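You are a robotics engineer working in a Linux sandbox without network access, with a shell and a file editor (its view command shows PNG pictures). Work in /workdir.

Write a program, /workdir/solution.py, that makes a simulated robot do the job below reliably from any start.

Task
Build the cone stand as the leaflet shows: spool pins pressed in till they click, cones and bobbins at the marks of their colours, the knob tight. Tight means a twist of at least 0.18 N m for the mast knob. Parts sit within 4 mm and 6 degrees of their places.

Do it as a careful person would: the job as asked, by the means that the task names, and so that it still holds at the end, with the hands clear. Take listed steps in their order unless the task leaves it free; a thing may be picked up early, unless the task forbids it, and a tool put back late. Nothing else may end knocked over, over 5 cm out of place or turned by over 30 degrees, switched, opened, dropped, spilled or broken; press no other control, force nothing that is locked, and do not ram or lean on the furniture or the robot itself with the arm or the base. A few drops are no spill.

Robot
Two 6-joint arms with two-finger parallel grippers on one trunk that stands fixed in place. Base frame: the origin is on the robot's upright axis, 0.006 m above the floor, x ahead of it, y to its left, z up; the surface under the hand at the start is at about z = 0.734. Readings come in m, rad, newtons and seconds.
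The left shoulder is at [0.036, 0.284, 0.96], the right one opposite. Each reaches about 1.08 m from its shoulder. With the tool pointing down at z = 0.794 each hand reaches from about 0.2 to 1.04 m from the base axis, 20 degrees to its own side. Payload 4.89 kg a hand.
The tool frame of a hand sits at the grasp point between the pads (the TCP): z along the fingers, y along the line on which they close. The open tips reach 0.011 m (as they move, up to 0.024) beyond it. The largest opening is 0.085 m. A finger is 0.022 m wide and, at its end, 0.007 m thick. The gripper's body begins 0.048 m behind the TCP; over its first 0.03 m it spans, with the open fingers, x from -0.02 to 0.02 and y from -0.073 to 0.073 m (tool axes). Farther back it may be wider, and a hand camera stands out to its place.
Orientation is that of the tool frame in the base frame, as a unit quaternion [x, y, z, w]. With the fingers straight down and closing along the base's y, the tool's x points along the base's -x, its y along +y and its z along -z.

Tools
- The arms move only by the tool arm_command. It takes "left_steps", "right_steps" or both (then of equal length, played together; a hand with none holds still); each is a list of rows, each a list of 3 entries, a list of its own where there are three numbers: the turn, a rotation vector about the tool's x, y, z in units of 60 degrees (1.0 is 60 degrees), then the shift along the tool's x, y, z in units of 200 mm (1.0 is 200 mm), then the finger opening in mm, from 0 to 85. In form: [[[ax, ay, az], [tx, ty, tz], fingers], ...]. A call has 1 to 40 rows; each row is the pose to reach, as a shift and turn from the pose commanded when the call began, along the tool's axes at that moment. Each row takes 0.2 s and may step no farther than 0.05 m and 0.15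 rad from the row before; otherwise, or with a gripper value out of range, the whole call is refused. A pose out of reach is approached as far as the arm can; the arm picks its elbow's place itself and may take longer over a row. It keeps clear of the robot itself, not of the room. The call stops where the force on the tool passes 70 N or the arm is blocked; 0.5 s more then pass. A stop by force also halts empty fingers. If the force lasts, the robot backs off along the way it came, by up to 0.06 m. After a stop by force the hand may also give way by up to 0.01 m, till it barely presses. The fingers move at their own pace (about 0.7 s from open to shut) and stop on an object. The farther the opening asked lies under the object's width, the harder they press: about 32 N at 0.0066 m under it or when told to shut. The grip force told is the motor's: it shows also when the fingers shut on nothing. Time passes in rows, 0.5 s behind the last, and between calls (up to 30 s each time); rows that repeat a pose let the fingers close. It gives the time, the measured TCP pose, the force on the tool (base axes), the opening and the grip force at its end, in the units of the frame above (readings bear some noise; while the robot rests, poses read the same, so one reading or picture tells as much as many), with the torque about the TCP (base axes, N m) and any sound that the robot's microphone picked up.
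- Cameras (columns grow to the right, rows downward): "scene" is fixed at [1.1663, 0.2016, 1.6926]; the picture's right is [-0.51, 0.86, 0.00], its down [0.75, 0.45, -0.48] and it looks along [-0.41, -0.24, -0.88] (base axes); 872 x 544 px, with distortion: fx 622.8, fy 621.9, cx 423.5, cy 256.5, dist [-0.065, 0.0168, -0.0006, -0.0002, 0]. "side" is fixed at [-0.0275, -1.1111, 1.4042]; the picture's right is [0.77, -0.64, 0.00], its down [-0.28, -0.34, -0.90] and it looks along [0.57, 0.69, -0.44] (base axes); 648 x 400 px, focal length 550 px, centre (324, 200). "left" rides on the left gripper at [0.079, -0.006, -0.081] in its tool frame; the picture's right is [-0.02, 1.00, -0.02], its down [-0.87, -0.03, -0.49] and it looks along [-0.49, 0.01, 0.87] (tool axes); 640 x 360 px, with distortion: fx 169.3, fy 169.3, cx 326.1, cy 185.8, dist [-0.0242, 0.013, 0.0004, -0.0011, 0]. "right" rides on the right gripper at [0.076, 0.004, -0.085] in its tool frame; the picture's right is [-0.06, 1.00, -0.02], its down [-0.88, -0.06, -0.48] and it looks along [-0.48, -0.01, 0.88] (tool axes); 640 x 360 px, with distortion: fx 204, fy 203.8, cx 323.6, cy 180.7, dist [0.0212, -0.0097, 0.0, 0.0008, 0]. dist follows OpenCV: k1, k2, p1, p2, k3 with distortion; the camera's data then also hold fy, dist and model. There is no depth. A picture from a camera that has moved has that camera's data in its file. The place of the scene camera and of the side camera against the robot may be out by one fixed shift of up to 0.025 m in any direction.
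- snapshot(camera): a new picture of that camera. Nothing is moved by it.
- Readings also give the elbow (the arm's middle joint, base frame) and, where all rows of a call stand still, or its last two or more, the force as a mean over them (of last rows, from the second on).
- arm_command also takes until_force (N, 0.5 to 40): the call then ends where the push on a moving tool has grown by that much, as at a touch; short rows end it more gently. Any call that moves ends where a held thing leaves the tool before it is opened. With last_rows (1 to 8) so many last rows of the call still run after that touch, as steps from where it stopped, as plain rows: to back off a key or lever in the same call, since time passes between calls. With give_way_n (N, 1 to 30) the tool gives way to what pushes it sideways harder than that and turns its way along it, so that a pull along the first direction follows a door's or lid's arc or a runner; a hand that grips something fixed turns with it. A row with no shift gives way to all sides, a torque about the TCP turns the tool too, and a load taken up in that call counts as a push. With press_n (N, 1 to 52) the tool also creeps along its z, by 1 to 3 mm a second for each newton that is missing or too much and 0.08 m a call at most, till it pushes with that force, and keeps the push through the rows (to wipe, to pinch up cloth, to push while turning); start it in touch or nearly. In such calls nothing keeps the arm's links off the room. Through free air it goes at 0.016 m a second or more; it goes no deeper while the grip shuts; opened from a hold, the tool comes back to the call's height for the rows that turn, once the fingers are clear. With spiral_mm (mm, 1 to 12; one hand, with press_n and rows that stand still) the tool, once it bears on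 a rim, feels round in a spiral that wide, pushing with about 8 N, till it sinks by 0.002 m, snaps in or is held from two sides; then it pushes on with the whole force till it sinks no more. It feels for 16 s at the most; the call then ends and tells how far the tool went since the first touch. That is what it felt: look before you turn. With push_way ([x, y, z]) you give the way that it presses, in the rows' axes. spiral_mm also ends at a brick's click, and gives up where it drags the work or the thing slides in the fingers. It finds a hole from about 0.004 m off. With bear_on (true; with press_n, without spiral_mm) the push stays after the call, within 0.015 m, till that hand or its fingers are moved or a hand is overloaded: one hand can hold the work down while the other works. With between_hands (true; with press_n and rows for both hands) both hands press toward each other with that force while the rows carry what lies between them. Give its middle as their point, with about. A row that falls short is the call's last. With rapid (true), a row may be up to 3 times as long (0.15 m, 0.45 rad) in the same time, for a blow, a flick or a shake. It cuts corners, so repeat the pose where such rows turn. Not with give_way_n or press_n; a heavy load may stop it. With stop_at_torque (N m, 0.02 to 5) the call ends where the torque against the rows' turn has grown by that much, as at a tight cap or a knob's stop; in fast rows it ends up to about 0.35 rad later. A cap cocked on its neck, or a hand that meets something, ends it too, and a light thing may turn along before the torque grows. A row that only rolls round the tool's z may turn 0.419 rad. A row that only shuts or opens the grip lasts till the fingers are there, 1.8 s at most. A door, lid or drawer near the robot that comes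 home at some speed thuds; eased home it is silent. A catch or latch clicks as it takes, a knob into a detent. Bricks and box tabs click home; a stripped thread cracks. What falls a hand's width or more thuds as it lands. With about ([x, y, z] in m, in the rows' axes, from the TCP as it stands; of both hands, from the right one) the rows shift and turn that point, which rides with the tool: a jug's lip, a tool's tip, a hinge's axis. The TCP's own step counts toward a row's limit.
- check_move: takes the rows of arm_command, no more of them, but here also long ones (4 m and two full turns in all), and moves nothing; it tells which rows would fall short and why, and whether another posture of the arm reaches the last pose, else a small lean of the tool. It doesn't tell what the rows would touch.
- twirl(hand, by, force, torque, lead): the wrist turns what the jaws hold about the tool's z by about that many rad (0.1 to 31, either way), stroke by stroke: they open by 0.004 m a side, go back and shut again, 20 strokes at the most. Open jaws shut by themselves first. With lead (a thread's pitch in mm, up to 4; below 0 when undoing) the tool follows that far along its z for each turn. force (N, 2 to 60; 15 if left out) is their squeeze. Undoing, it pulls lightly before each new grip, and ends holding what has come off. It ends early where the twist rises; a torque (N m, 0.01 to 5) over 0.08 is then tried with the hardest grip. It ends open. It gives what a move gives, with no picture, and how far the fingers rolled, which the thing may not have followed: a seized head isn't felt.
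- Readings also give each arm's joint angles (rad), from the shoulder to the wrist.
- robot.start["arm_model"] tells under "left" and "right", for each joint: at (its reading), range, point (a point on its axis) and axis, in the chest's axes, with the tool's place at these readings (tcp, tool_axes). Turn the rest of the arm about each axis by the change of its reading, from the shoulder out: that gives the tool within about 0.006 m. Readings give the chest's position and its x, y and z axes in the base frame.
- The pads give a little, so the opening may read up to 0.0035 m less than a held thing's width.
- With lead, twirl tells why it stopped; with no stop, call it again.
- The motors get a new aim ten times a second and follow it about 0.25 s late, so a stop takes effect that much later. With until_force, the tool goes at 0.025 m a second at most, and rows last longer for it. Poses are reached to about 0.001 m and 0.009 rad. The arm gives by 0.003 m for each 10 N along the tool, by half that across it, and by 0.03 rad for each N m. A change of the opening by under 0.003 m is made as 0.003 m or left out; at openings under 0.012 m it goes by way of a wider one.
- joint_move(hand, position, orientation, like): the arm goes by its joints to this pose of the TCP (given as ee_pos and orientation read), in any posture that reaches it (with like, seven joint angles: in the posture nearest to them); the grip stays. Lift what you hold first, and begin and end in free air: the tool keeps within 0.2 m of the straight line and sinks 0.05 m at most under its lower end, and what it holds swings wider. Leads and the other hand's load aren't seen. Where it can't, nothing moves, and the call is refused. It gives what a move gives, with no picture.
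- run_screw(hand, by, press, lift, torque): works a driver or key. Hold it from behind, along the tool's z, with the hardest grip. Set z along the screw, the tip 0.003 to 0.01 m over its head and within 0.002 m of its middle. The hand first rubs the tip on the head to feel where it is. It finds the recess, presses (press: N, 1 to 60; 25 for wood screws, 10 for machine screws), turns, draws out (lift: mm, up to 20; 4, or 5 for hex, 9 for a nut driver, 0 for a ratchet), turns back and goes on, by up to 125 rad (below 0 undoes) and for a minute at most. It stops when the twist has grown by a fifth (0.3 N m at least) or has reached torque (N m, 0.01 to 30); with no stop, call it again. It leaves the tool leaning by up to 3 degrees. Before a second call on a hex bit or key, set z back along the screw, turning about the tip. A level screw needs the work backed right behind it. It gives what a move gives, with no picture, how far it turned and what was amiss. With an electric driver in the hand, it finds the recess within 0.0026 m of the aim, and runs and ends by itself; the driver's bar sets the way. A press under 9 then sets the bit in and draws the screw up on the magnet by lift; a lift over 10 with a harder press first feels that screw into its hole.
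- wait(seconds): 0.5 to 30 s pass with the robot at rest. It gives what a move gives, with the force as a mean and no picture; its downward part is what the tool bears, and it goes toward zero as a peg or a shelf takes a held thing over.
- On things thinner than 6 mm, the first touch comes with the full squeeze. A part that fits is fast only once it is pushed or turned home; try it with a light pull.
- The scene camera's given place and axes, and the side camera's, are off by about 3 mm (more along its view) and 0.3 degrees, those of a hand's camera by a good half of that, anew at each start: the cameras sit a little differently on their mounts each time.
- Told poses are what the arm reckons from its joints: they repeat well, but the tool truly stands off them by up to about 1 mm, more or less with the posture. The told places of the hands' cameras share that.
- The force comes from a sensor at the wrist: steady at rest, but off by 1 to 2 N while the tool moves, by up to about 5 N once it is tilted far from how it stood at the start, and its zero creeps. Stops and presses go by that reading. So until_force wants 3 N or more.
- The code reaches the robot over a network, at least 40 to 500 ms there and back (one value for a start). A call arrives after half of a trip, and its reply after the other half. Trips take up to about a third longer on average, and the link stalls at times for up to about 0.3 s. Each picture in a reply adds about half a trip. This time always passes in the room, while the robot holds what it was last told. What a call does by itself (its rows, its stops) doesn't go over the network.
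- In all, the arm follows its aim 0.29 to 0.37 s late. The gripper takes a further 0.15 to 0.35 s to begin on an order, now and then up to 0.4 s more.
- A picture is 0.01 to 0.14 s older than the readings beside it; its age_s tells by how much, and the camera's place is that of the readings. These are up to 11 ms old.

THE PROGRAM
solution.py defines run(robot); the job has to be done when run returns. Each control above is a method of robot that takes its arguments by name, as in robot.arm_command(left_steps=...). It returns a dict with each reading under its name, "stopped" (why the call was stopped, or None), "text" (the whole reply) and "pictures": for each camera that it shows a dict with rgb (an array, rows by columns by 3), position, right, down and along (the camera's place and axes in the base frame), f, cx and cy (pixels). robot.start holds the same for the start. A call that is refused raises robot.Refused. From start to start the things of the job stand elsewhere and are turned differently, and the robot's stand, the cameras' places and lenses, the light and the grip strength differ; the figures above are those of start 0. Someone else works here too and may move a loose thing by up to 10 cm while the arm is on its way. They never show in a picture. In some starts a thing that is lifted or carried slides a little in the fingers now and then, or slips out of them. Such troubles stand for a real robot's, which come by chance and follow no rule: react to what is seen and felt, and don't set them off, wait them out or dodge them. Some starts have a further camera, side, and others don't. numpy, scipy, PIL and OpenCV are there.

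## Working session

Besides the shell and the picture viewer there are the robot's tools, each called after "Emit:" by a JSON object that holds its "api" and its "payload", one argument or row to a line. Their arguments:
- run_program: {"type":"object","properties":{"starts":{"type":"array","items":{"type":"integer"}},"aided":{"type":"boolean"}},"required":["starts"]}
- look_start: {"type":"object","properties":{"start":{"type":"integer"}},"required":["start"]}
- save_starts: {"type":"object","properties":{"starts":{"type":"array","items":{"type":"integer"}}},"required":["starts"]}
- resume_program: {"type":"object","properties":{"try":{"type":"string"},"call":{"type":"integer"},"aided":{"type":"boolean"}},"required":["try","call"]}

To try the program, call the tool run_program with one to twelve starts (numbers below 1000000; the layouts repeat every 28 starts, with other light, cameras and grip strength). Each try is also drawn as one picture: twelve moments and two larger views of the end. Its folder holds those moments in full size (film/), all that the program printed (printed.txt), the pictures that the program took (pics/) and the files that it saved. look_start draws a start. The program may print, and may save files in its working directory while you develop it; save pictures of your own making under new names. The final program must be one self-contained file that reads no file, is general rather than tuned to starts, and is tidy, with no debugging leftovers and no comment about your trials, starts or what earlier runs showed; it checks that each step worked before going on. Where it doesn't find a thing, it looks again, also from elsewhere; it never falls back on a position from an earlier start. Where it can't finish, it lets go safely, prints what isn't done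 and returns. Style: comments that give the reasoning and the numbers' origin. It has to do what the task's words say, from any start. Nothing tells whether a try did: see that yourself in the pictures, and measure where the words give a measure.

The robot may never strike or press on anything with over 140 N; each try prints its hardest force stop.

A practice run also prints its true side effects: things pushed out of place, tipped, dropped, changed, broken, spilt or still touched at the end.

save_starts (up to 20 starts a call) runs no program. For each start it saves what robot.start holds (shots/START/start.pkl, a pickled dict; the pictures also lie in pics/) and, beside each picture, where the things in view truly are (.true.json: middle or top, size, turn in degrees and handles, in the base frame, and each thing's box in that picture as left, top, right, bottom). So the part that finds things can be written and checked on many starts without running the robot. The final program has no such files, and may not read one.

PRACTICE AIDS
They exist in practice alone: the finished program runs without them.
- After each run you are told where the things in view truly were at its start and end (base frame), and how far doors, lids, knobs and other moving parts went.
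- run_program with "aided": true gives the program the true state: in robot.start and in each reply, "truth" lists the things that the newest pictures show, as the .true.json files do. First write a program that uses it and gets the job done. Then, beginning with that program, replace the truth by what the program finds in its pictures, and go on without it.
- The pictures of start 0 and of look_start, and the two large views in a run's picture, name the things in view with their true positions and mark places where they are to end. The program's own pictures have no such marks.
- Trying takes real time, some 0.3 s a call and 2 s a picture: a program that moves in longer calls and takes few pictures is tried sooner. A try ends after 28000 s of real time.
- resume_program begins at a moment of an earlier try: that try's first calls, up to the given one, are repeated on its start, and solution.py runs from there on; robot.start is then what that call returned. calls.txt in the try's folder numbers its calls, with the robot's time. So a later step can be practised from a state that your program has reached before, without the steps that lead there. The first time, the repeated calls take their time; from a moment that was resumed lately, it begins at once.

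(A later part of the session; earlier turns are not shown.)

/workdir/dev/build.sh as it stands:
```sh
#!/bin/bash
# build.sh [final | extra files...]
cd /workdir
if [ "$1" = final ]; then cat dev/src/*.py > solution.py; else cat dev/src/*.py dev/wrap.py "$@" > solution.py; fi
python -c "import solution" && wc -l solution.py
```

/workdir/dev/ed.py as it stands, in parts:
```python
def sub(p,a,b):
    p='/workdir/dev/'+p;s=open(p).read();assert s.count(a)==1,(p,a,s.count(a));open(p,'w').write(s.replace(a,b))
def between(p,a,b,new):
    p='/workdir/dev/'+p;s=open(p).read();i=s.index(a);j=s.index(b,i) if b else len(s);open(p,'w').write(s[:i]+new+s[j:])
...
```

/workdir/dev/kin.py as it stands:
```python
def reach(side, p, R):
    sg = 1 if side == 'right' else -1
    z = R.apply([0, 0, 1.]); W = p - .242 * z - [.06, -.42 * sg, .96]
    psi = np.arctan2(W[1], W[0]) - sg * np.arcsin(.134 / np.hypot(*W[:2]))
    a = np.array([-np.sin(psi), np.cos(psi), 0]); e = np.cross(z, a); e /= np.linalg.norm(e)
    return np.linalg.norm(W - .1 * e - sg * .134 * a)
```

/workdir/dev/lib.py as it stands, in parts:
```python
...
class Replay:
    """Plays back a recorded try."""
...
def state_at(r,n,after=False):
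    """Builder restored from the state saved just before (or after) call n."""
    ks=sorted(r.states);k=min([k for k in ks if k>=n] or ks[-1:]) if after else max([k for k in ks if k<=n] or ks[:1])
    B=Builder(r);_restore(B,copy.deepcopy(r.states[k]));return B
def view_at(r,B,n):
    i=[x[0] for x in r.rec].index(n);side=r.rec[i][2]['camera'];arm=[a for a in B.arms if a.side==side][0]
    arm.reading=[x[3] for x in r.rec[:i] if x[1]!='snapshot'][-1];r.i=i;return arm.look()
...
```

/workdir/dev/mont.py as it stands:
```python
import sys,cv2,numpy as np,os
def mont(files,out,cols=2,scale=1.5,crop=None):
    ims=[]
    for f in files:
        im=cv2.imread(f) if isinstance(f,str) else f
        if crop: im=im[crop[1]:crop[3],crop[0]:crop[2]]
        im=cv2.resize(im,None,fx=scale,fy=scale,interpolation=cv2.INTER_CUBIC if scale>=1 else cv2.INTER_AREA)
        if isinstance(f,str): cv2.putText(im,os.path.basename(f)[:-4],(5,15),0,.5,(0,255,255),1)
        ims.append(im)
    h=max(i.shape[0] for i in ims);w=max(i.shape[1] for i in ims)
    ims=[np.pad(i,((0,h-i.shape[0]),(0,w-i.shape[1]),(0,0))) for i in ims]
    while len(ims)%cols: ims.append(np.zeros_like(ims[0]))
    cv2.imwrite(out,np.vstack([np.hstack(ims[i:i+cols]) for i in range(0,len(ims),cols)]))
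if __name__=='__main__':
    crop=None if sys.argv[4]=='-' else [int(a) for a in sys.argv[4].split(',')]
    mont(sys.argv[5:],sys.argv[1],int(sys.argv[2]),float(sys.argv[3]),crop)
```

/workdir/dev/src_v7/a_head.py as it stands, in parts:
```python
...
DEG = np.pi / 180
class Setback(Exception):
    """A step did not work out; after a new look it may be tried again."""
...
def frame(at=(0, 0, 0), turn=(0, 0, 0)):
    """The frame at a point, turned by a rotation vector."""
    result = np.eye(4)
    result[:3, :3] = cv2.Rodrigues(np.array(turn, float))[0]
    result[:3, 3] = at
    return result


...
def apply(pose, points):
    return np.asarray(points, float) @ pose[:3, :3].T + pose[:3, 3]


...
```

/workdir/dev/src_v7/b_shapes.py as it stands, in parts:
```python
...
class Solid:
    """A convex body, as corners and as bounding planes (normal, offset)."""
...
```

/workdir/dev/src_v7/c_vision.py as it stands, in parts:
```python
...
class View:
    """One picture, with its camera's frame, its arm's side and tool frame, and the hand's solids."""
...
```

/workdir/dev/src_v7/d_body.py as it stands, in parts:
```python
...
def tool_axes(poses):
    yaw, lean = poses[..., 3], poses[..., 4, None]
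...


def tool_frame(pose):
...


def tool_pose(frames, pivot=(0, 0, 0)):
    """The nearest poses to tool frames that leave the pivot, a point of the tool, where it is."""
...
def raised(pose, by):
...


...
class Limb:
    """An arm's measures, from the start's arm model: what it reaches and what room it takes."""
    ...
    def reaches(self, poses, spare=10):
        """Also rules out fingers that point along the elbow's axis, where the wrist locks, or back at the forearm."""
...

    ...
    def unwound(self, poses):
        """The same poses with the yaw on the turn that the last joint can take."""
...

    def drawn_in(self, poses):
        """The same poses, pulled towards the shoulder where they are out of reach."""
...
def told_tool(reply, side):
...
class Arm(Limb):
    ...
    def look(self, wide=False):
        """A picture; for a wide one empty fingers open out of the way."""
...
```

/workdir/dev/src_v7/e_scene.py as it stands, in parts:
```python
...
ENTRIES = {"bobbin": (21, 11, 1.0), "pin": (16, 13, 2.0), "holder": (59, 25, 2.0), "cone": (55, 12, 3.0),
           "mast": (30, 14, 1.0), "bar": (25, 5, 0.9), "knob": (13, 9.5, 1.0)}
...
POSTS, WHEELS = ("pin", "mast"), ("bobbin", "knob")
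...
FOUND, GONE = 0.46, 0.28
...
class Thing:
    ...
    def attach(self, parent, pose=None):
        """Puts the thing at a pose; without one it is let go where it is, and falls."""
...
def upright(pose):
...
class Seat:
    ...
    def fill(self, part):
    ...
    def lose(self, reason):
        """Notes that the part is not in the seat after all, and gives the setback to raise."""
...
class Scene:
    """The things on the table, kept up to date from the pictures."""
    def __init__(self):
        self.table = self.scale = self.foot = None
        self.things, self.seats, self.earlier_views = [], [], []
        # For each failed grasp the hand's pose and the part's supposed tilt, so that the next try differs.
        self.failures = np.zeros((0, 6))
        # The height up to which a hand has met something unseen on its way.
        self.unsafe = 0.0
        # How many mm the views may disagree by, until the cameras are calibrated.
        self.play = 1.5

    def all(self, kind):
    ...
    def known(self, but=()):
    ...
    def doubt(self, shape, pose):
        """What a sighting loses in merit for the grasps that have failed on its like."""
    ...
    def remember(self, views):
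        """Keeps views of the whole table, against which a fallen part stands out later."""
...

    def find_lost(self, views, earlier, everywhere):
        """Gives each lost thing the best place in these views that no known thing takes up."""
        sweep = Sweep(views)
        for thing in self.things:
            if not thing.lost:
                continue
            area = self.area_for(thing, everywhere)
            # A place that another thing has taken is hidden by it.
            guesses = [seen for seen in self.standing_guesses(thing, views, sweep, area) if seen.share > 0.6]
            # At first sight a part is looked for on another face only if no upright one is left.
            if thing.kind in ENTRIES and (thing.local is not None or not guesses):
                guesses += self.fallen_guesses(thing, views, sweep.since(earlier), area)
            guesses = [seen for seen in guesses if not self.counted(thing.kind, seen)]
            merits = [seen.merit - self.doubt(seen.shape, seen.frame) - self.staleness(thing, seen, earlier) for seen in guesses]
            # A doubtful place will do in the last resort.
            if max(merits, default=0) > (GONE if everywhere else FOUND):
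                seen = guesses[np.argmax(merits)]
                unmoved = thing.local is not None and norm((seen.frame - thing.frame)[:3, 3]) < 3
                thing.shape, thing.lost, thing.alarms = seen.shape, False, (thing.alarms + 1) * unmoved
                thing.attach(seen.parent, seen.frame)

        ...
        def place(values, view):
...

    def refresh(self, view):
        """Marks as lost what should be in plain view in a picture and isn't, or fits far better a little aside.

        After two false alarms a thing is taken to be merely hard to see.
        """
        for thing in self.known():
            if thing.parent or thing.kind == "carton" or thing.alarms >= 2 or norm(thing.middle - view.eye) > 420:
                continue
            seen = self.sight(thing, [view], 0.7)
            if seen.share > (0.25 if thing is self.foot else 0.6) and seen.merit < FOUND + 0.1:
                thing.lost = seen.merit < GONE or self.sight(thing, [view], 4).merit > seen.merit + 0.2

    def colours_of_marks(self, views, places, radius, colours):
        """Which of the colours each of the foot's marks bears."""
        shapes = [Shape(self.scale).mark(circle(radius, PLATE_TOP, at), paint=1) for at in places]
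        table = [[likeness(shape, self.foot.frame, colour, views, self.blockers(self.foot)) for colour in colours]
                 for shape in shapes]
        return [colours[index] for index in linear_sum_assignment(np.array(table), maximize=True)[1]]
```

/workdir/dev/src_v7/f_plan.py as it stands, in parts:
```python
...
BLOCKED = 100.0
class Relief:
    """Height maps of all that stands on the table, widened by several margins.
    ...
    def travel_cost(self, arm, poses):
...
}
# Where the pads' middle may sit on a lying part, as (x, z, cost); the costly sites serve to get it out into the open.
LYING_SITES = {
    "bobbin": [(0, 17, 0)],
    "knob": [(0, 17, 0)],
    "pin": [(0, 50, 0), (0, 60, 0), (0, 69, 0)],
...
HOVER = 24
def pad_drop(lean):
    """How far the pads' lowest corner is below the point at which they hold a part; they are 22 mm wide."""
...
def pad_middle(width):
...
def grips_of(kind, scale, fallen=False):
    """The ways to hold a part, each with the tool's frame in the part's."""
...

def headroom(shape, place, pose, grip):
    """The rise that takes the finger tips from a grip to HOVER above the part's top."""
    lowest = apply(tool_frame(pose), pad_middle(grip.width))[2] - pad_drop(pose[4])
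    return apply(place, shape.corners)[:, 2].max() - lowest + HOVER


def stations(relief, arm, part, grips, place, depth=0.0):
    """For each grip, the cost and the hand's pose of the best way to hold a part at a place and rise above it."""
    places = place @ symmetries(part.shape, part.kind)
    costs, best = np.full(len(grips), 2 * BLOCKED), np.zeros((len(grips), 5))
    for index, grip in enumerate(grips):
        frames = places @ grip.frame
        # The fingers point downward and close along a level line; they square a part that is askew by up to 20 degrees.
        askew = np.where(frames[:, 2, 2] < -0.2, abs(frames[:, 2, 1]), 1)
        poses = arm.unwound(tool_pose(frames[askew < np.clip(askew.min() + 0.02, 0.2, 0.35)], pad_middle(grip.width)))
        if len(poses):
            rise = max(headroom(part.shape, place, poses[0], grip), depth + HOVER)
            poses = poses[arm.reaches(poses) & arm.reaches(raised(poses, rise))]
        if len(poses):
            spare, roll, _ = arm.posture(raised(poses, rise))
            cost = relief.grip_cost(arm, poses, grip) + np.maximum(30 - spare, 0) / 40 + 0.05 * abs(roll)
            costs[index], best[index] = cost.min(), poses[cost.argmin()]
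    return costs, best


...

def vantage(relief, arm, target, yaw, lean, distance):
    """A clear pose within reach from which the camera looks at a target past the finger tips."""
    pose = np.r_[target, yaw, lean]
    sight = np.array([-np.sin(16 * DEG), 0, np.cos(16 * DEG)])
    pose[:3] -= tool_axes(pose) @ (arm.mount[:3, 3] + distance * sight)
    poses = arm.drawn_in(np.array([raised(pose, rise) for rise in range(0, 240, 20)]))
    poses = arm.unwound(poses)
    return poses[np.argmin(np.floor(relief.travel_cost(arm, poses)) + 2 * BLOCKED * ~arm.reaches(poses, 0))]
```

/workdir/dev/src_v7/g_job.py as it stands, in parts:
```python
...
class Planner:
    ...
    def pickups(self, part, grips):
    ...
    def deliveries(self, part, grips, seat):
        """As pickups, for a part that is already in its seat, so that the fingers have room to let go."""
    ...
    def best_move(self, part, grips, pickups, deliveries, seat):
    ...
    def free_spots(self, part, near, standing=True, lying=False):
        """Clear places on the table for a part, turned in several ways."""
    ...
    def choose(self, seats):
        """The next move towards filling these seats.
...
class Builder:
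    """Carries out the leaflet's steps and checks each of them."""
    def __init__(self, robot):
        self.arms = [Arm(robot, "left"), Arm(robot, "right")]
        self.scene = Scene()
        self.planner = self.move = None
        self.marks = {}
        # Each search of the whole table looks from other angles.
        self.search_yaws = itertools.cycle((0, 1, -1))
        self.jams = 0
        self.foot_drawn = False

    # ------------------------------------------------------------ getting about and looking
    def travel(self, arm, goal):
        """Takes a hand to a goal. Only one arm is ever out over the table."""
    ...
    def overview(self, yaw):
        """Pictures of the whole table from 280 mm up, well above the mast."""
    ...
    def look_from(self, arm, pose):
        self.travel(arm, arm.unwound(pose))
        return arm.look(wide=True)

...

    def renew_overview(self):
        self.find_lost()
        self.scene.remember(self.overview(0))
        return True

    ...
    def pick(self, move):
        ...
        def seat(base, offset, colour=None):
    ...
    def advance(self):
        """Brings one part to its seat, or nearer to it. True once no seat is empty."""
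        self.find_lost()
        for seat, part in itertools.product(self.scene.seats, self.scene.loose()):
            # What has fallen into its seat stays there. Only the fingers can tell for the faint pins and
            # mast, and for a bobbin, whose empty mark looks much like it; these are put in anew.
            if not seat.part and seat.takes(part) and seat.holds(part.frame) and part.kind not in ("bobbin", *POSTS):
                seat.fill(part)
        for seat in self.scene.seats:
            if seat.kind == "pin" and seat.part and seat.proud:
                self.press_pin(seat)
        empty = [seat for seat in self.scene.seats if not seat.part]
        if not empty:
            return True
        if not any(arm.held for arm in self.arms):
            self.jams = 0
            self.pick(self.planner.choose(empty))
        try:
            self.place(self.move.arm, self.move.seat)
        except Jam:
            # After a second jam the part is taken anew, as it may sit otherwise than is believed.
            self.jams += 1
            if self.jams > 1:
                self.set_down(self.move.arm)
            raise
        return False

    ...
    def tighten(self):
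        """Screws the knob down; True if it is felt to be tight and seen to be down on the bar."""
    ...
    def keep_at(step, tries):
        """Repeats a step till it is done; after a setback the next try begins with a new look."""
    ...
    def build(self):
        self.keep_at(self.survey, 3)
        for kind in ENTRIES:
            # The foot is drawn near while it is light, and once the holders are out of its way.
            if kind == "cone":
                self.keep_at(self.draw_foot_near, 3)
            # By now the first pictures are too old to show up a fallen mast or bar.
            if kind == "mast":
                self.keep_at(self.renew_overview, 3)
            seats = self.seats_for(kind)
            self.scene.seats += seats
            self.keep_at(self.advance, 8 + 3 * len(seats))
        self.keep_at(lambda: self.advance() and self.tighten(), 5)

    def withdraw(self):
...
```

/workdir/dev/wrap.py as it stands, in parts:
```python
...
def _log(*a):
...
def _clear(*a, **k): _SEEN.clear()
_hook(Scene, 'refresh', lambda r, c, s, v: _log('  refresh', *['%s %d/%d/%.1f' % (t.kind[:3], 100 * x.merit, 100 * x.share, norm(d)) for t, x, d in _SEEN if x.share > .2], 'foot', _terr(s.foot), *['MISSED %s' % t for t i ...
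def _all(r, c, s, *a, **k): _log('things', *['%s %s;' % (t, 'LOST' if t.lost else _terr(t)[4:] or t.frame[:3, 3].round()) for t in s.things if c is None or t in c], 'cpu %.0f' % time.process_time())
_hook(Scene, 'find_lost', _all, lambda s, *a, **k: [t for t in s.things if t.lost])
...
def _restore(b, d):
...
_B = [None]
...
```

```bash
cd /workdir && export OMP_NUM_THREADS=1 && cat > /tmp/e.py <<'E'
exec(open('/workdir/dev/ed.py').read())
# --- wheels
sub(F,'''    "bobbin": [(0, 17, 0)],
    "knob": [(0, 17, 0)],''','''    "bobbin": [(0, 10, 0)],
    "knob": [(0, 12, 0)],''')
sub(F,'''# Where the pads' middle may sit on a lying part, as (x, z, cost); the costly sites serve to get it out into the open.
''','''# Where the pads' middle may sit on a lying part, as (x, z, cost); the costly sites serve to get it out into the open.
# On a wheel the tips have to reach past its middle, or they squeeze it out.
''')
between(F,'def headroom(','def stations(','''def tips_level(pose, grip):
    """The height of the pads' lowest corner."""
    return apply(tool_frame(pose), pad_middle(grip.width))[2] - pad_drop(pose[4])


def headroom(shape, place, pose, grip):
    """The rise that takes the finger tips from a grip to HOVER above the part's top."""
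    return apply(place, shape.corners)[:, 2].max() - tips_level(pose, grip) + HOVER


''')
sub(F,'''        if len(poses):
            rise = max(''','''        if len(poses):
            if part.kind in WHEELS and upright(place):
                # The tips reach up to 5 mm under a wheel that was taken off its rim, so it is let go that much higher.
                poses = raised(poses, max(place[2, 3] + 1.5 - tips_level(poses[0], grip), 0))
            rise = max(''')
between(F,'def vantage(',None,'''def clear_above(relief, arm, pose):
    """The lowest pose over this one that is clear and within reach."""
    poses = arm.unwound(arm.drawn_in(np.array([raised(pose, rise) for rise in range(0, 240, 20)])))
    return poses[np.argmin(np.floor(relief.travel_cost(arm, poses)) + 2 * BLOCKED * ~arm.reaches(poses, 0))]


def vantage(relief, arm, target, yaw, lean, distance):
    """A clear pose from which the camera looks at a target past the finger tips."""
    pose = np.r_[target, yaw, lean]
    sight = np.array([-np.sin(16 * DEG), 0, np.cos(16 * DEG)])
    pose[:3] -= tool_axes(pose) @ (arm.mount[:3, 3] + distance * sight)
    return clear_above(relief, arm, pose)


''')
# --- inspection
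sub(E,'''        # How many mm the views may disagree by,''','''        # Whether something suggests that a part has left its seat.
        self.suspect = False
        # How many mm the views may disagree by,''')
between(E,'    def refresh(','    def colours_of_marks(','''    def refresh(self, view):
        """Marks as lost what should be in plain view in a picture and isn't, or fits far better a little aside.

        After two false alarms a thing is taken to be merely hard to see. On a part in its seat one picture only casts doubt.
        """
        for thing in self.known():
            if thing.kind == "carton" or thing.airborne or thing.alarms >= 2 or norm(thing.middle - view.eye) > 420:
                continue
            seen = self.sight(thing, [view], 0.7)
            if seen.share < (0.25 if thing is self.foot else 0.6) or seen.merit > FOUND + 0.1:
                continue
            if thing.parent:
                self.suspect |= seen.merit < GONE and thing.kind not in POSTS
            else:
                thing.lost = seen.merit < GONE or self.sight(thing, [view], 4).merit > seen.merit + 0.2

    def audit(self, views):
        """Raises a setback unless an overview shows the foot and the parts where they are believed to be.

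        There a part's merit is over 0.45, and that of an empty place under 0.25. A holder under its
        cone shows too little to be judged, and a pin is either fast or still to be felt for.
        """
        seats = {seat.part: seat for seat in self.seats}
        for thing in self.known():
            if thing.kind in ("foot", *ENTRIES) and thing.kind != "pin" and thing.alarms < 2:
                seen = self.sight(thing, views, 0.7)
                if seen.share > 2.5 and seen.merit < 0.35:
                    thing.lost = self.suspect = True
                    raise seats[thing].lose("has left its seat") if thing in seats else Setback(f"the {thing} has moved")
        self.suspect = False

''')
sub(G,'''        self.travel(arm, arm.unwound(pose))
        return arm.look(wide=True)''','''        self.travel(arm, clear_above(Relief(self.scene), arm, pose) if arm.held else arm.unwound(pose))
        return arm.look(wide=True)''')
between(G,'    def renew_overview(','    def find_lost(','''    def inspect(self):
        """Checks the work so far in a new overview, and keeps it for later searches."""
        views = self.overview(0)
        self.scene.audit(views)
        self.scene.remember(views)
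        return True

''')
sub(G,'''            self.jams = 0
            self.pick(self.planner.choose(empty))''','''            self.jams = 0
            # What has left its seat is put back before the leaflet's later steps go on.
            self.pick(self.planner.choose([seat for seat in empty if seat.kind == empty[0].kind]))''')
sub(G,'''        empty = [seat for seat in self.scene.seats if not seat.part]
        if not empty:
            return True
        if not any(arm.held for arm in self.arms):''','''        hands_free = not any(arm.held for arm in self.arms)
        if self.scene.suspect and hands_free:
            self.inspect()
        empty = [seat for seat in self.scene.seats if not seat.part]
        if not empty:
            return True
        if hands_free:''')
sub(G,'''            # After a second jam the part is taken anew, as it may sit otherwise than is believed.
            self.jams += 1
            if self.jams > 1:
''','''            # After a second jam the part is taken anew, as it or its seat may be otherwise than is believed.
            self.jams += 1
            if self.jams > 1:
                self.scene.suspect = True
''')
sub(G,'''                self.keep_at(self.renew_overview, 3)''','''                self.keep_at(lambda: self.advance() and self.inspect(), 10)''')
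sub(G,'''        self.keep_at(lambda: self.advance() and self.tighten(), 5)
''','''        self.keep_at(lambda: self.advance() and self.tighten(), 8)
        self.keep_at(lambda: self.advance() and self.inspect(), 10)
''')
sub('wrap.py','''def _all(r''','''_audit = Scene.audit
def _a(s, v):
    _clear()
    try: _audit(s, v)
    finally: _log('AUDIT', *['%s %d/%.1f' % (t.kind[:3], 100 * x.merit, x.share) for t, x, d in _SEEN])
Scene.audit = _a
def _all(r''')
E
python /tmp/e.py && dev/build.sh && sed -n 1,83p dev/src/a_head.py | head -45; python dev/fallplan.py bobbin knob 2>&1 | grep -v Deprec
```

```text
2350 solution.py
"""Builds the cone stand in the leaflet's order.

Bobbins, spool pins, cone holders, cones, mast, guide bar, knob.

Every thing has a small model of convex solids and edges. The models are matched
to the hand cameras' pictures to find the things, to see how a part sits in the
fingers and to check its seat, and they make the height map in which grips and
paths are planned. Lengths are in mm, angles in rad and forces in N; frames are
4 x 4 matrices.
"""
import copy
import itertools
from collections import namedtuple
from functools import cached_property, lru_cache

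import cv2
import numpy as np
from numpy.linalg import inv, norm
from scipy import fft, ndimage
from scipy.optimize import linear_sum_assignment
from scipy.spatial import ConvexHull
from scipy.spatial.transform import Rotation

UP = np.array([0.0, 0.0, 1.0])
DEG = np.pi / 180


class Setback(Exception):
    """A step did not work out; after a new look it may be tried again."""


class Jam(Setback):
    """The held part does not go into its seat."""


class Bump(Setback):
    """The arm has met something on a way that was taken to be clear."""


# ---------------------------------------------------------------- frames

def frame(at=(0, 0, 0), turn=(0, 0, 0)):
    """The frame at a point, turned by a rotation vector."""
    result = np.eye(4)
    result[:3, :3] = cv2.Rodrigues(np.array(turn, float))[0]
0 bobbin t180 low0.1 (715,-95): r c0.0 l0>seat cpu 1
11 bobbin t0 low0.5 (784,-9): r c0.3 l-0>seat cpu 1
17 bobbin t91 low-0.2 (715,-118): r c2.2 l-39>seat cpu 2
21 bobbin t0 low15.1 (862,-154): r c0.3 l-0>seat cpu 1
27 bobbin t180 low-0.0 (608,-74): l c0.7 l12>seat cpu 1
28 bobbin t0 low14.7 (767,58): r c0.3 l-0>seat cpu 1
49 bobbin t0 low14.6 (813,109): l c0.3 l-0>seat cpu 1
57 bobbin t90 low-0.1 (746,39): l c5.2 l0>t90 r c1.2 l-48>seat cpu 12
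64 bobbin t0 low0.4 (676,50): r c0.0 l0>seat cpu 1
```

```bash
cd /workdir && export OMP_NUM_THREADS=1 && cat > dev/mkresume.py <<'E'
# mkresume.py RUN CALL : writes /workdir/dev/resume.pkl for dev/x_resume.py
import warnings;warnings.simplefilter('ignore')
exec(open('/workdir/dev/lib.py').read())
r=Replay(sys.argv[1]);n=int(sys.argv[2]);B=state_at(r,n);ns=sorted(r.files);L=open(r.d+'/log.txt').read()
m=int(re.search(r'\[(\d+) \d+s\] MOVE \w+ mast',L)[1]);kk=[k for k in ns if k<=m][-12:] if m<=n else ns[:12]
V=[view_at(r,B,k) for k in kk]
pickle.dump(dict(start=r.start,state=r.states[n],views=[{**vars(v),'hand':[s.corners for s in v.hand]} for v in V]),open('/workdir/dev/resume.pkl','wb'))
E
cat > dev/x_resume.py <<'E'

_R = pickle.load(open('/workdir/dev/resume.pkl', 'rb'))
_limb = Limb.__init__
Limb.__init__ = lambda s, start, side: _limb(s, _R['start'], side)
def _build(b):
    now = b.arms[0].reading; _restore(b, _R['state'])
    for a in b.arms: a.reading = now if 'left_ee_pos' in now else a.reading
    for d in _R['views']:
        v = View.__new__(View); vars(v).update(d, hand=[Solid(c) for c in d['hand']]); b.scene.earlier_views.append(v)
    b.keep_at(b.advance, 11)
    if b.scene.seats[-1].kind == 'knob': b.keep_at(lambda: b.advance() and b.tighten(), 8)
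    b.keep_at(lambda: b.advance() and b.inspect(), 10)
Builder.build = _build
E
python dev/mkresume.py 020_start186 317 && dev/build.sh dev/x_resume.py 2>&1 | tail -1; sed -n 315,320p runs/020_start186/calls.txt | cut -c1-150
```

```text
2363 solution.py
315 889.3 s arm_command
316 891.0 s arm_command
317 891.3 s snapshot
318 898.0 s arm_command
319 900.1 s arm_command
320 901.9 s arm_command
```

Emit:
{"api": "resume_program", "payload": {
  "try": "020_start186",
  "call": 317
}}

```text
start 186: the program ran to its end; ended at 2207 s after 417 calls; force stops 0; side effects: none; picture: runs/021_start186/film.png
truly, at the start (base frame, m): cone stand foot middle [0.835, -0.125, 0.763], turned -91.0 degrees; cone holder middle [0.848, -0.333, 0.759], turned 145.0 degrees; thread cone middle [0.743, 0.096, 0.792], turned -21.0 degrees; cone holder middle [0.745, -0.504, 0.759], turned 136.0 degrees; thread cone middle [0.875, 0.113, 0.792], turned -102.0 degrees; cone holder middle [0.659, -0.182, 0.759], turned -89.0 degrees; thread cone middle [0.643, 0.148, 0.792], turned -104.0 degrees; cone holder middle [1.025, -0.384, 0.759], turned -40.0 degrees; thread cone middle [0.844, 0.2, 0.792], turned -86.0 degrees; wound bobbin middle [0.634, -0.075, 0.747], turned -154.0 degrees; wound bobbin middle [0.679, -0.265, 0.747], turned 32.0 degrees; guide mast middle [0.918, -0.508, 0.844], turned 81.0 degrees; thread guide bar middle [0.709, 0.302, 0.76], turned 18.0 degrees; spool pin middle [0.946, -0.337, 0.785], turned 124.0 degrees; spool pin middle [0.94, -0.378, 0.785], turned -9.0 degrees; spool pin middle [0.933, -0.419, 0.785], turned 117.0 degrees
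truly, at the end (base frame, m): cone stand foot middle [0.835, -0.125, 0.763], turned -91.0 degrees; cone holder middle [0.833, -0.085, 0.79], turned -169.0 degrees; thread cone middle [1.016, -0.023, 0.765], turned 31.0 degrees; cone holder middle [0.831, -0.165, 0.79], turned -167.0 degrees; thread cone middle [0.832, -0.085, 0.828], turned -133.0 degrees; cone holder middle [0.831, -0.246, 0.79], turned -135.0 degrees; thread cone middle [0.831, -0.165, 0.828], turned -74.0 degrees; cone holder middle [0.834, -0.004, 0.79], turned 105.0 degrees; thread cone middle [0.831, -0.246, 0.828], turned 4.0 degrees; wound bobbin middle [0.779, -0.043, 0.761], turned -154.0 degrees; wound bobbin middle [0.777, -0.205, 0.761], turned 62.0 degrees; guide mast middle [0.891, -0.125, 0.854], turned 90.0 degrees; thread guide bar middle [0.89, -0.125, 0.933], turned 90.0 degrees; spool pin middle [0.831, -0.246, 0.794], turned 133.0 degrees; spool pin middle [0.834, -0.004, 0.795], turned 111.0 degrees; spool pin middle [0.832, -0.165, 0.794], turned 141.0 degrees
Setback: the red cone has left its seat
Setback: no hand can get at the next cone or its place
Setback: no hand can get at the next cone or its place
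Setback: no hand can get at the next cone or its place
Setback: no hand can get at the next cone or its place
Setback: no hand can get at the next cone or its place
Setback: no hand can get at the next cone or its place
Setback: no hand can get at the next cone or its place
Setback: no hand can get at the next cone or its place
Setback: the red cone is not to be seen
Stopped: the red cone is not to be seen
Not done: red cone not placed, knob not driven home
```

```bash
cd /workdir && export OMP_NUM_THREADS=1 && grep AUDIT runs/021_start186/log.txt | head -3 && cat > dev/x_mischief.py <<'E'

_DICE = []; _DONE = set()
def _aside(b, part, lying):
    P, S = b.planner, b.scene; grips = grips_of(part.kind, S.scale, lying); up = P.pickups(part, grips)
    spots = P.free_spots(part, part.middle, not lying, lying); _DICE[0].shuffle(spots)
    for spot in spots:
        m = P.best_move(part, grips, up, P.deliveries(part, grips, spot), spot)
        if m.cost < 8:
            _log('MISCHIEF', part, 'cost %.1f lean %.0f' % (m.cost, m.pose[4] / DEG), spot.frame()[:3, 3].round())
            b.pick(m); b.place(m.arm, spot); return True
    _log('MISCHIEF none for', part)
_keep_at = Builder.keep_at
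def _k(step, tries):
    b = _B[0]; S = b.scene
    if getattr(step, '__name__', '') != 'advance': return _keep_at(step, tries)
    if not _DICE: _DICE.append(np.random.default_rng(int(abs(b.arms[0].mount).sum() * 1e6)))
    kind = S.seats[-1].kind
    for part in S.all(kind) if kind in WHEELS else []:
        try:
            if _aside(b, part, True): part.lost = True
        except Setback: pass
        _keep_at(lambda: b.find_lost() or True, 3)
        if any(a.held for a in b.arms): break
    _keep_at(step, tries)
    for victim in {'holder': ['holder'], 'bar': ['cone', 'bobbin']}.get(kind, []):
        seat = _DICE[0].choice([s for s in S.seats if s.kind == victim]); part = seat.part; seat.part = None; part.attach(None, part.frame)
        try: _aside(b, part, False)
        except Setback: _keep_at(step, tries); continue
        _DONE.add((seat, part))
    for seat, part in _DONE: seat.fill(part)
    _DONE.clear()
Builder.keep_at = staticmethod(_k)
E
dev/build.sh dev/x_mischief.py
```

```text
[41 975s] AUDIT foo 75/4.4 mas 77/3.1 con 1/7.8
[91 1108s] AUDIT foo 74/4.6 mas 78/3.2 con 71/6.9 con 81/8.6 con 78/7.6 con 81/7.9 bar 66/4.1 hol 47/1.7 hol 43/1.7 hol 54/1.8 hol 72/7.7 kno 75/3.7 bob 70/6.3 bob 83/5.2
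2382 solution.py
```

Emit:
{"api": "run_program", "payload": {
  "starts": [187,188,189,190,191],
  "aided": true
}}

```text
start 187: the program ran to its end; ended at 2155 s after 863 calls; force stops 0; side effects: none; picture: runs/022_start187/film.png
truly, at the start (base frame, m): cone stand foot middle [0.903, -0.084, 0.756], turned -88.0 degrees; cone holder middle [0.752, -0.189, 0.752], turned 122.0 degrees; thread cone middle [0.761, 0.062, 0.784], turned -123.0 degrees; cone holder middle [0.65, -0.41, 0.752], turned 179.0 degrees; thread cone middle [0.873, 0.181, 0.784], turned 95.0 degrees; cone holder middle [1.004, -0.437, 0.752], turned -1.0 degrees; thread cone middle [0.693, 0.159, 0.784], turned -146.0 degrees; cone holder middle [0.83, -0.601, 0.752], turned -24.0 degrees; thread cone middle [0.988, 0.165, 0.784], turned -98.0 degrees; wound bobbin middle [0.77, -0.01, 0.741], turned 29.0 degrees; wound bobbin middle [0.734, -0.081, 0.741], turned -177.0 degrees; guide mast middle [0.8, -0.458, 0.833], turned 115.0 degrees; thread guide bar middle [0.625, 0.012, 0.741], turned -100.0 degrees; spool pin middle [0.79, -0.303, 0.777], turned -88.0 degrees; spool pin middle [0.797, -0.342, 0.777], turned 114.0 degrees; spool pin middle [0.804, -0.38, 0.777], turned 129.0 degrees
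truly, at the end (base frame, m): cone stand foot middle [0.874, -0.112, 0.756], turned -97.0 degrees; cone holder middle [0.885, 0.002, 0.781], turned 142.0 degrees; thread cone middle [0.885, 0.003, 0.817], turned -129.0 degrees; cone holder middle [0.876, -0.073, 0.781], turned 67.0 degrees; thread cone middle [0.876, -0.073, 0.817], turned -152.0 degrees; cone holder middle [0.857, -0.225, 0.781], turned -174.0 degrees; thread cone middle [0.865, -0.149, 0.817], turned -123.0 degrees; cone holder middle [0.866, -0.149, 0.781], turned 27.0 degrees; thread cone middle [0.858, -0.224, 0.817], turned -30.0 degrees; wound bobbin middle [0.83, -0.029, 0.754], turned 61.0 degrees; wound bobbin middle [0.812, -0.181, 0.754], turned 173.0 degrees; guide mast middle [0.926, -0.119, 0.842], turned -98.0 degrees; thread guide bar middle [0.926, -0.118, 0.917], turned 84.0 degrees; spool pin middle [0.885, 0.002, 0.786], turned 51.0 degrees; spool pin middle [0.876, -0.074, 0.785], turned 180.0 degrees; spool pin middle [0.866, -0.15, 0.785], turned -143.0 degrees
Setback: the purple bobbin is not where it was
Setback: the pink bobbin is not where it was
Setback: the holder is not where it was
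Setback: the holder is not where it was
Setback: the holder slipped out of the fingers
Setback: the holder has left its seat
The cone stand is built.

start 188: the program ran to its end; ended at 2557 s after 961 calls; force stops 0; side effects: none; picture: runs/022_start188/film.png
truly, at the start (base frame, m): cone stand foot middle [0.806, -0.087, 0.768], turned -108.0 degrees; cone holder middle [0.876, -0.598, 0.764], turned -62.0 degrees; thread cone middle [0.827, 0.14, 0.797], turned -156.0 degrees; cone holder middle [0.581, -0.354, 0.764], turned -11.0 degrees; thread cone middle [0.682, 0.197, 0.797], turned 129.0 degrees; cone holder middle [1.014, -0.33, 0.764], turned -61.0 degrees; thread cone middle [0.917, 0.118, 0.797], turned -66.0 degrees; cone holder middle [0.743, -0.404, 0.764], turned -115.0 degrees; thread cone middle [0.777, 0.224, 0.797], turned 66.0 degrees; wound bobbin middle [0.63, -0.026, 0.752], turned 56.0 degrees; wound bobbin middle [0.656, -0.076, 0.752], turned -95.0 degrees; guide mast middle [0.813, -0.498, 0.848], turned 83.0 degrees; thread guide bar middle [0.815, 0.339, 0.757], turned 145.0 degrees; spool pin middle [0.834, -0.328, 0.789], turned 87.0 degrees; spool pin middle [0.829, -0.369, 0.789], turned -152.0 degrees; spool pin middle [0.824, -0.41, 0.789], turned 76.0 degrees
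truly, at the end (base frame, m): cone stand foot middle [0.806, -0.087, 0.768], turned -108.0 degrees; cone holder middle [0.767, -0.201, 0.794], turned -34.0 degrees; thread cone middle [0.827, 0.14, 0.797], turned -156.0 degrees; cone holder middle [0.581, -0.354, 0.764], turned -5.0 degrees; thread cone middle [0.682, 0.197, 0.797], turned 129.0 degrees; cone holder middle [1.014, -0.33, 0.764], turned -61.0 degrees; thread cone middle [0.917, 0.118, 0.797], turned -66.0 degrees; cone holder middle [0.84, 0.027, 0.794], turned -72.0 degrees; thread cone middle [0.777, 0.224, 0.797], turned 66.0 degrees; wound bobbin middle [0.777, 0.006, 0.766], turned -59.0 degrees; wound bobbin middle [0.727, -0.147, 0.766], turned -157.0 degrees; guide mast middle [0.813, -0.498, 0.848], turned 83.0 degrees; thread guide bar middle [0.815, 0.339, 0.757], turned 145.0 degrees; spool pin middle [0.767, -0.201, 0.799], turned 17.0 degrees; spool pin middle [0.816, -0.048, 0.799], turned 136.0 degrees; spool pin middle [0.84, 0.028, 0.799], turned -160.0 degrees
Setback: the pink bobbin is not to be seen in its seat
Setback: the fingers shut to 12 mm on the purple bobbin, not to 21
Setback: the holder is not where it was
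Setback: the holder is not where it was
Setback: the holder is not where it was
Setback: the holder is not to be seen
Setback: the holder is not where it was
Setback: the holder is not where it was
Setback: the holder is not where it was
Setback: the holder is not where it was
Setback: the holder is not where it was
Setback: the holder is not where it was
Setback: the holder is not where it was
Setback: the holder is not where it was
Setback: the holder is not where it was
Setback: the holder is not where it was
Setback: the holder is not where it was
Setback: the holder is not where it was
Setback: the holder is not where it was
Setback: the holder is not where it was
Setback: the holder is not where it was
Setback: the holder is not where it was
Stopped: the holder is not where it was
Not done: mast not placed, red cone not placed, yellow cone not placed, green cone not placed, blue cone not placed, bar not placed, holder not placed, holder not placed, knob not placed

start 189: the program ran to its end; ended at 1785 s after 705 calls; force stops 8, the hardest at 172 N; side effects: none; picture: runs/022_start189/film.png
truly, at the start (base frame, m): cone stand foot middle [0.871, -0.2, 0.753], turned -128.0 degrees; cone holder middle [0.66, -0.116, 0.748], turned 160.0 degrees; thread cone middle [0.993, -0.004, 0.78], turned 27.0 degrees; cone holder middle [0.767, -0.516, 0.748], turned 174.0 degrees; thread cone middle [0.81, 0.066, 0.78], turned -78.0 degrees; cone holder middle [0.722, -0.336, 0.748], turned -60.0 degrees; thread cone middle [0.711, 0.129, 0.78], turned -86.0 degrees; cone holder middle [0.64, -0.417, 0.748], turned -99.0 degrees; thread cone middle [0.909, 0.108, 0.78], turned -139.0 degrees; wound bobbin middle [0.659, -0.249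, 0.737], turned 176.0 degrees; wound bobbin middle [0.648, -0.001, 0.737], turned 144.0 degrees; guide mast middle [0.845, -0.576, 0.829], turned 63.0 degrees; thread guide bar middle [0.957, 0.288, 0.743], turned 74.0 degrees; spool pin middle [0.921, -0.431, 0.773], turned -72.0 degrees; spool pin middle [0.903, -0.466, 0.773], turned -81.0 degrees; spool pin middle [0.885, -0.5, 0.773], turned -3.0 degrees
truly, at the end (base frame, m): cone stand foot middle [0.871, -0.2, 0.753], turned -128.0 degrees; cone holder middle [0.815, -0.052, 0.748], turned 160.0 degrees; thread cone middle [0.815, -0.052, 0.784], turned 74.0 degrees; cone holder middle [0.845, -0.228, 0.778], turned -163.0 degrees; thread cone middle [0.81, 0.066, 0.78], turned -78.0 degrees; cone holder middle [0.893, -0.169, 0.778], turned -53.0 degrees; thread cone middle [0.711, 0.129, 0.78], turned -86.0 degrees; cone holder middle [0.798, -0.289, 0.778], turned -71.0 degrees; thread cone middle [0.909, 0.108, 0.78], turned -139.0 degrees; wound bobbin middle [0.876, -0.108, 0.751], turned -176.0 degrees; wound bobbin middle [0.782, -0.228, 0.751], turned 121.0 degrees; guide mast middle [0.845, -0.576, 0.829], turned 63.0 degrees; thread guide bar middle [0.957, 0.288, 0.743], turned 74.0 degrees; spool pin middle [0.94, -0.109, 0.782], turned 67.0 degrees; spool pin middle [0.799, -0.289, 0.782], turned -137.0 degrees; spool pin middle [0.845, -0.228, 0.782], turned 119.0 degrees
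ce
Setback: the holder is not to be seen
Setback: the holder is not where it was
Setback: the holder is not where it was
Setback: the left arm was stopped: stopped in row 21 (left hand): the force on the tool passed its limit at 119 N (the readings are from after the stop); the commanded pose is now the measured one
Setback: the left arm was stopped: stopped in row 9 (left hand): the force on the tool passed its limit at 172 N (the readings are from after the stop); the commanded pose is now the measured one
Setback: the left arm was stopped: stopped in row 8 (left hand): the arm was blocked; the commanded pose is now the measured one
Setback: the left arm was stopped: stopped in row 8 (left hand): the force on the tool passed its limit at 116 N (the readings are from after the stop); the commanded pose is now the measured one
Setback: the left arm was stopped: stopped in row 7 (left hand): the force on the tool passed its limit at 128 N (the readings are from after the stop); the commanded pose is now the measured one
Setback: the left arm was stopped: stopped in row 8 (left hand): the force on the tool passed its limit at 116 N (the readings are from after the stop); the commanded pose is now the measured one
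Setback: the left arm was stopped: stopped in row 9 (left hand): the force on the tool passed its limit at 106 N (the readings are from after the stop); the commanded pose is now the measured one
Setback: the left arm was stopped: stopped in row 9 (left hand): the arm was blocked (forearm on something outside); the commanded pose is now the measured one
Setback: the left arm was stopped: stopped in row 9 (left hand): the force on the tool passed its limit at 125 N (the readings are from after the stop); the commanded pose is now the measured one
Setback: the left arm was stopped: stopped in row 11 (left hand): the force on the tool passed its limit at 77 N (the readings are from after the stop); the commanded pose is now the measured one
Stopped: the left arm was stopped: stopped in row 11 (left hand): the force on the tool passed its limit at 77 N (the readings are from after the stop); the commanded pose is now the measured one
Setback: the left arm was stopped: stopped in row 2 (left hand): the arm was blocked (hand on something outside); the commanded pose is now the measured one
Not done: mast not placed, red cone not placed, yellow cone not placed, green cone not placed, blue cone not placed, bar not placed, holder not placed, knob not placed

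start 190: the program ran to its end; ended at 2329 s after 911 calls; force stops 0; side effects: none; picture: runs/022_start190/film.png
truly, at the start (base frame, m): cone stand foot middle [0.846, -0.135, 0.766], turned -93.0 degrees; cone holder middle [0.796, -0.548, 0.761], turned 21.0 degrees; thread cone middle [0.831, 0.105, 0.795], turned 118.0 degrees; cone holder middle [0.654, -0.614, 0.761], turned -158.0 degrees; thread cone middle [0.823, 0.182, 0.795], turned 59.0 degrees; cone holder middle [0.711, -0.401, 0.761], turned -116.0 degrees; thread cone middle [0.689, 0.138, 0.795], turned -84.0 degrees; cone holder middle [0.807, -0.642, 0.761], turned 122.0 degrees; thread cone middle [0.955, 0.142, 0.795], turned -80.0 degrees; wound bobbin middle [0.657, -0.208, 0.749], turned 148.0 degrees; wound bobbin middle [0.632, -0.12, 0.749], turned 128.0 degrees; guide mast middle [0.885, -0.544, 0.847], turned 66.0 degrees; thread guide bar middle [0.782, 0.333, 0.755], turned -39.0 degrees; spool pin middle [0.956, -0.385, 0.787], turned -78.0 degrees; spool pin middle [0.939, -0.423, 0.787], turned 147.0 degrees; spool pin middle [0.922, -0.461, 0.787], turned 21.0 degrees
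truly, at the end (base frame, m): cone stand foot middle [0.846, -0.135, 0.766], turned -93.0 degrees; cone holder middle [0.846, -0.095, 0.792], turned 79.0 degrees; thread cone middle [0.85, -0.013, 0.83], turned 68.0 degrees; cone holder middle [0.85, -0.013, 0.792], turned -73.0 degrees; thread cone middle [0.846, -0.095, 0.83], turned 161.0 degrees; cone holder middle [0.836, -0.256, 0.792], turned -134.0 degrees; thread cone middle [0.841, -0.175, 0.83], turned -56.0 degrees; cone holder middle [0.841, -0.175, 0.792], turned -156.0 degrees; thread cone middle [0.836, -0.256, 0.83], turned -128.0 degrees; wound bobbin middle [0.794, -0.051, 0.764], turned 162.0 degrees; wound bobbin middle [0.785, -0.213, 0.764], turned 64.0 degrees; guide mast middle [0.902, -0.139, 0.856], turned 85.0 degrees; thread guide bar middle [0.902, -0.138, 0.936], turned 84.0 degrees; spool pin middle [0.841, -0.176, 0.796], turned -57.0 degrees; spool pin middle [0.851, -0.013, 0.797], turned -86.0 degrees; spool pin middle [0.836, -0.257, 0.796], turned 131.0 degrees
Setback: the holder is not where it was
Setback: the holder slipped out of the fingers
Setback: the red cone does not get home; it ends -10 mm above its seat
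Setback: the red cone does not get home; it ends -9 mm above its seat
Setback: the holder has left its seat
Setback: the red cone is not where it was
Setback: the bar slipped out of the fingers
Setback: the pink bobbin has left its seat
The cone stand is built.

start 191: the program ran to its end; ended at 1213 s after 503 calls; force stops 12, the hardest at 84 N; side effects: none; picture: runs/022_start191/film.png
truly, at the start (base frame, m): cone stand foot middle [0.813, -0.221, 0.76], turned 80.0 degrees; cone holder middle [0.826, -0.567, 0.755], turned -93.0 degrees; thread cone middle [0.876, 0.108, 0.789], turned 15.0 degrees; cone holder middle [0.792, -0.654, 0.755], turned 140.0 degrees; thread cone middle [0.682, 0.041, 0.789], turned -108.0 degrees; cone holder middle [0.678, -0.437, 0.755], turned 140.0 degrees; thread cone middle [0.951, -0.013, 0.789], turned 98.0 degrees; cone holder middle [0.943, -0.231, 0.755], turned 173.0 degrees; thread cone middle [0.828, 0.024, 0.789], turned -109.0 degrees; wound bobbin middle [0.663, -0.101, 0.743], turned -112.0 degrees; wound bobbin middle [0.658, -0.139, 0.743], turned -36.0 degrees; guide mast middle [0.94, -0.549, 0.842], turned 99.0 degrees; thread guide bar middle [0.736, 0.274, 0.746], turned 121.0 degrees; spool pin middle [0.913, -0.374, 0.781], turned -73.0 degrees; spool pin middle [0.919, -0.416, 0.781], turned 131.0 degrees; spool pin middle [0.926, -0.458, 0.781], turned 56.0 degrees
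truly, at the end (base frame, m): cone stand foot middle [0.813, -0.221, 0.76], turned 80.0 degrees; cone holder middle [0.823, -0.181, 0.787], turned -41.0 degrees; thread cone middle [0.687, -0.529, 0.761], turned 9.0 degrees; cone holder middle [0.808, -0.262, 0.787], turned -154.0 degrees; thread cone middle [0.808, -0.262, 0.825], turned -87.0 degrees; cone holder middle [0.795, -0.343, 0.787], turned -94.0 degrees; thread cone middle [0.823, -0.181, 0.825], turned -166.0 degrees; cone holder middle [0.837, -0.099, 0.787], turned -151.0 degrees; thread cone middle [0.836, -0.1, 0.825], turned -103.0 degrees; wound bobbin middle [0.856, -0.312, 0.757], turned -123.0 degrees; wound bobbin middle [0.684, -0.054, 0.743], turned 24.0 degrees; guide mast middle [0.757, -0.211, 0.852], turned -100.0 degrees; thread guide bar middle [0.757, -0.211, 0.933], turned 81.0 degrees; spool pin middle [0.795, -0.343, 0.791], turned -76.0 degrees; spool pin middle [0.837, -0.099, 0.791], turned -128.0 degrees; spool pin middle [0.809, -0.262, 0.791], turned 142.0 degrees
Setback: the leaflet is not where it was
Setback: the holder has left its seat
Setback: the right arm was stopped: stopped in row 7 (right hand): the force on the tool passed its limit at 81 N (the readings are from after the stop); the commanded pose is now the measured one
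Setback: the right arm was stopped: stopped in row 7 (right hand): the force on the tool passed its limit at 80 N (the readings are from after the stop); the commanded pose is now the measured one
Setback: the right arm was stopped: stopped in row 7 (right hand): the force on the tool passed its limit at 78 N (the readings are from after the stop); the commanded pose is now the measured one
Setback: the right arm was stopped: stopped in row 7 (right hand): the force on the tool passed its limit at 81 N (the readings are from after the stop); the commanded pose is now the measured one
Setback: the right arm was stopped: stopped in row 7 (right hand): the force on the tool passed its limit at 70 N (the readings are from after the stop); the commanded pose is now the measured one
Setback: the right arm was stopped: stopped in row 7 (right hand): the force on the tool passed its limit at 84 N (the readings are from after the stop); the commanded pose is now the measured one
Setback: the right arm was stopped: stopped in row 7 (right hand): the force on the tool passed its limit at 70 N (the readings are from after the stop); the commanded pose is now the measured one
Setback: the right arm was stopped: stopped in row 7 (right hand): the force on the tool passed its limit at 84 N (the readings are from after the stop); the commanded pose is now the measured one
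Setback: the right arm was stopped: stopped in row 7 (right hand): the force on the tool passed its limit at 79 N (the readings are from after the stop); the commanded pose is now the measured one
Setback: the right arm was stopped: stopped in row 7 (right hand): the force on the tool passed its limit at 79 N (the readings are from after the stop); the commanded pose is now the measured one
Setback: the right arm was stopped: stopped in row 7 (right hand): the force on the tool passed its limit at 81 N (the readings are from after the stop); the commanded pose is now the measured one
Stopped: the right arm was stopped: stopped in row 7 (right hand): the force on the tool passed its limit at 81 N (the readings are from after the stop); the commanded pose is now the measured one
Not done: knob not placed
```

```bash
cd /workdir; dev/sec 022_start191 340 503 170 | grep -v -e grip\ -e confirm | head -24; dev/sec 022_start191 340 503 170 | grep MOVE; python - <<'E' 2>&1 | grep -v Deprec
exec(open('/workdir/dev/lib.py').read())
r=Replay('022_start191')
for n,name,kw,o in r.rec[-22:-8]:
    if name!='snapshot': print(n,[(k,len(v)) if 'steps' in k else (k,v) for k,v in kw.items()],tool_pose(told_tool(o,'right'))/[1,1,1,DEG,DEG],o['right_force'],o['right_elbow'],o['right_gripper_width'],(o['stopped'] or '')[:30])
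E
ls runs/022_start191/film
```

```text
[372 896s] MOVE right holder cost 0.2 yaw -16 lean 6 grip [-1. 0. 33.] -> pin [ 795. -343. 768.]
[383 926s] MOVE right red cone cost 0.9 yaw -120 lean -24 grip [ 5. 0. 89.] -> pin [ 795. -343. 772.]
[424 1005s] MOVE right mast cost 0.3 yaw -171 lean -12 grip [ 0. 3. 158.] -> foot [ 757. -211. 751.]
[437 1042s] MOVE left bar cost 2.4 yaw 121 lean -32 grip [ 7. 0. 31.] -> mast [ 757. -211. 925.]
482 [('right_steps', 2)] [ 655.   -300.2   762.8    -0.11   42.09] [-0.4, 0.5, 0.5] [0.358, -0.4219, 1.263] 0.0284 
483 [('right_steps', 3)] [ 655.4  -300.1   800.6    -0.11   42.09] [-0.5, 0.7, -0.7] [0.3228, -0.4212, 1.2939] 0.0284 
484 [('right_steps', 22)] [ 657.8  -519.5   831.3   -90.15  -47.69] [2.2, 0.4, 1.6] [0.2719, -0.569, 1.2971] 0.0284 
485 [('right_steps', 3)] [ 658.9  -521.3   812.6   -89.47  -49.95] [0.5, 1.9, 7.4] [0.281, -0.58, 1.2859] 0.0284 stopped in row 3 (right hand):
486 [('right_steps', 7)] [ 658.2  -520.1   812.9   -90.14  -49.59] [0.0, 2.6, 8.5] [0.2789, -0.578, 1.2881] 0.0284 stopped in row 7 (right hand):
487 [('right_steps', 7)] [ 658.7  -520.8   813.    -89.99  -50.13] [1.1, 1.3, 4.7] [0.2801, -0.58, 1.287] 0.0284 stopped in row 7 (right hand):
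488 [('right_steps', 7)] [ 658.2  -520.    812.9   -90.24  -50.21] [0.1, 2.1, 7.1] [0.2791, -0.579, 1.287] 0.0284 stopped in row 7 (right hand):
489 [('right_steps', 7)] [ 658.7  -520.5   812.9   -89.8   -49.88] [0.0, 2.7, 7.4] [0.28, -0.5791, 1.2871] 0.0284 stopped in row 7 (right hand):
490 [('right_steps', 7)] [ 658.8  -519.4   814.2   -90.03  -48.06] [1.8, 0.7, 4.3] [0.2811, -0.5751, 1.2882] 0.0284 stopped in row 7 (right hand):
491 [('right_steps', 7)] [ 659.1  -520.7   812.6   -89.69  -49.95] [0.0, 2.8, 8.3] [0.2801, -0.58, 1.2871] 0.0284 stopped in row 7 (right hand):
492 [('right_steps', 7)] [ 658.1  -519.2   813.9   -90.48  -47.98] [2.0, -0.7, 3.7] [0.2781, -0.5749, 1.29] 0.0284 stopped in row 7 (right hand):
493 [('right_steps', 7)] [ 658.9  -520.9   812.6   -89.77  -50.13] [0.5, 1.7, 6.6] [0.28, -0.5799, 1.2859] 0.0284 stopped in row 7 (right hand):
494 [('right_steps', 7)] [ 658.   -519.9   813.1   -89.84  -49.44] [0.6, 1.5, 7.0] [0.2789, -0.578, 1.288] 0.0284 stopped in row 7 (right hand):
495 [('right_steps', 7)] [ 658.4  -520.6   812.7   -89.87  -50.21] [0.1, 2.5, 7.2] [0.279, -0.5798, 1.2871] 0.0284 stopped in row 7 (right hand):
00_0s.png
01_23s.png
02_95s.png
03_154s.png
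04_227s.png
05_284s.png
06_405s.png
07_506s.png
08_698s.png
09_863s.png
10_1125s.png
11_1213s.pnggrep: confirm: No such file or directory
```

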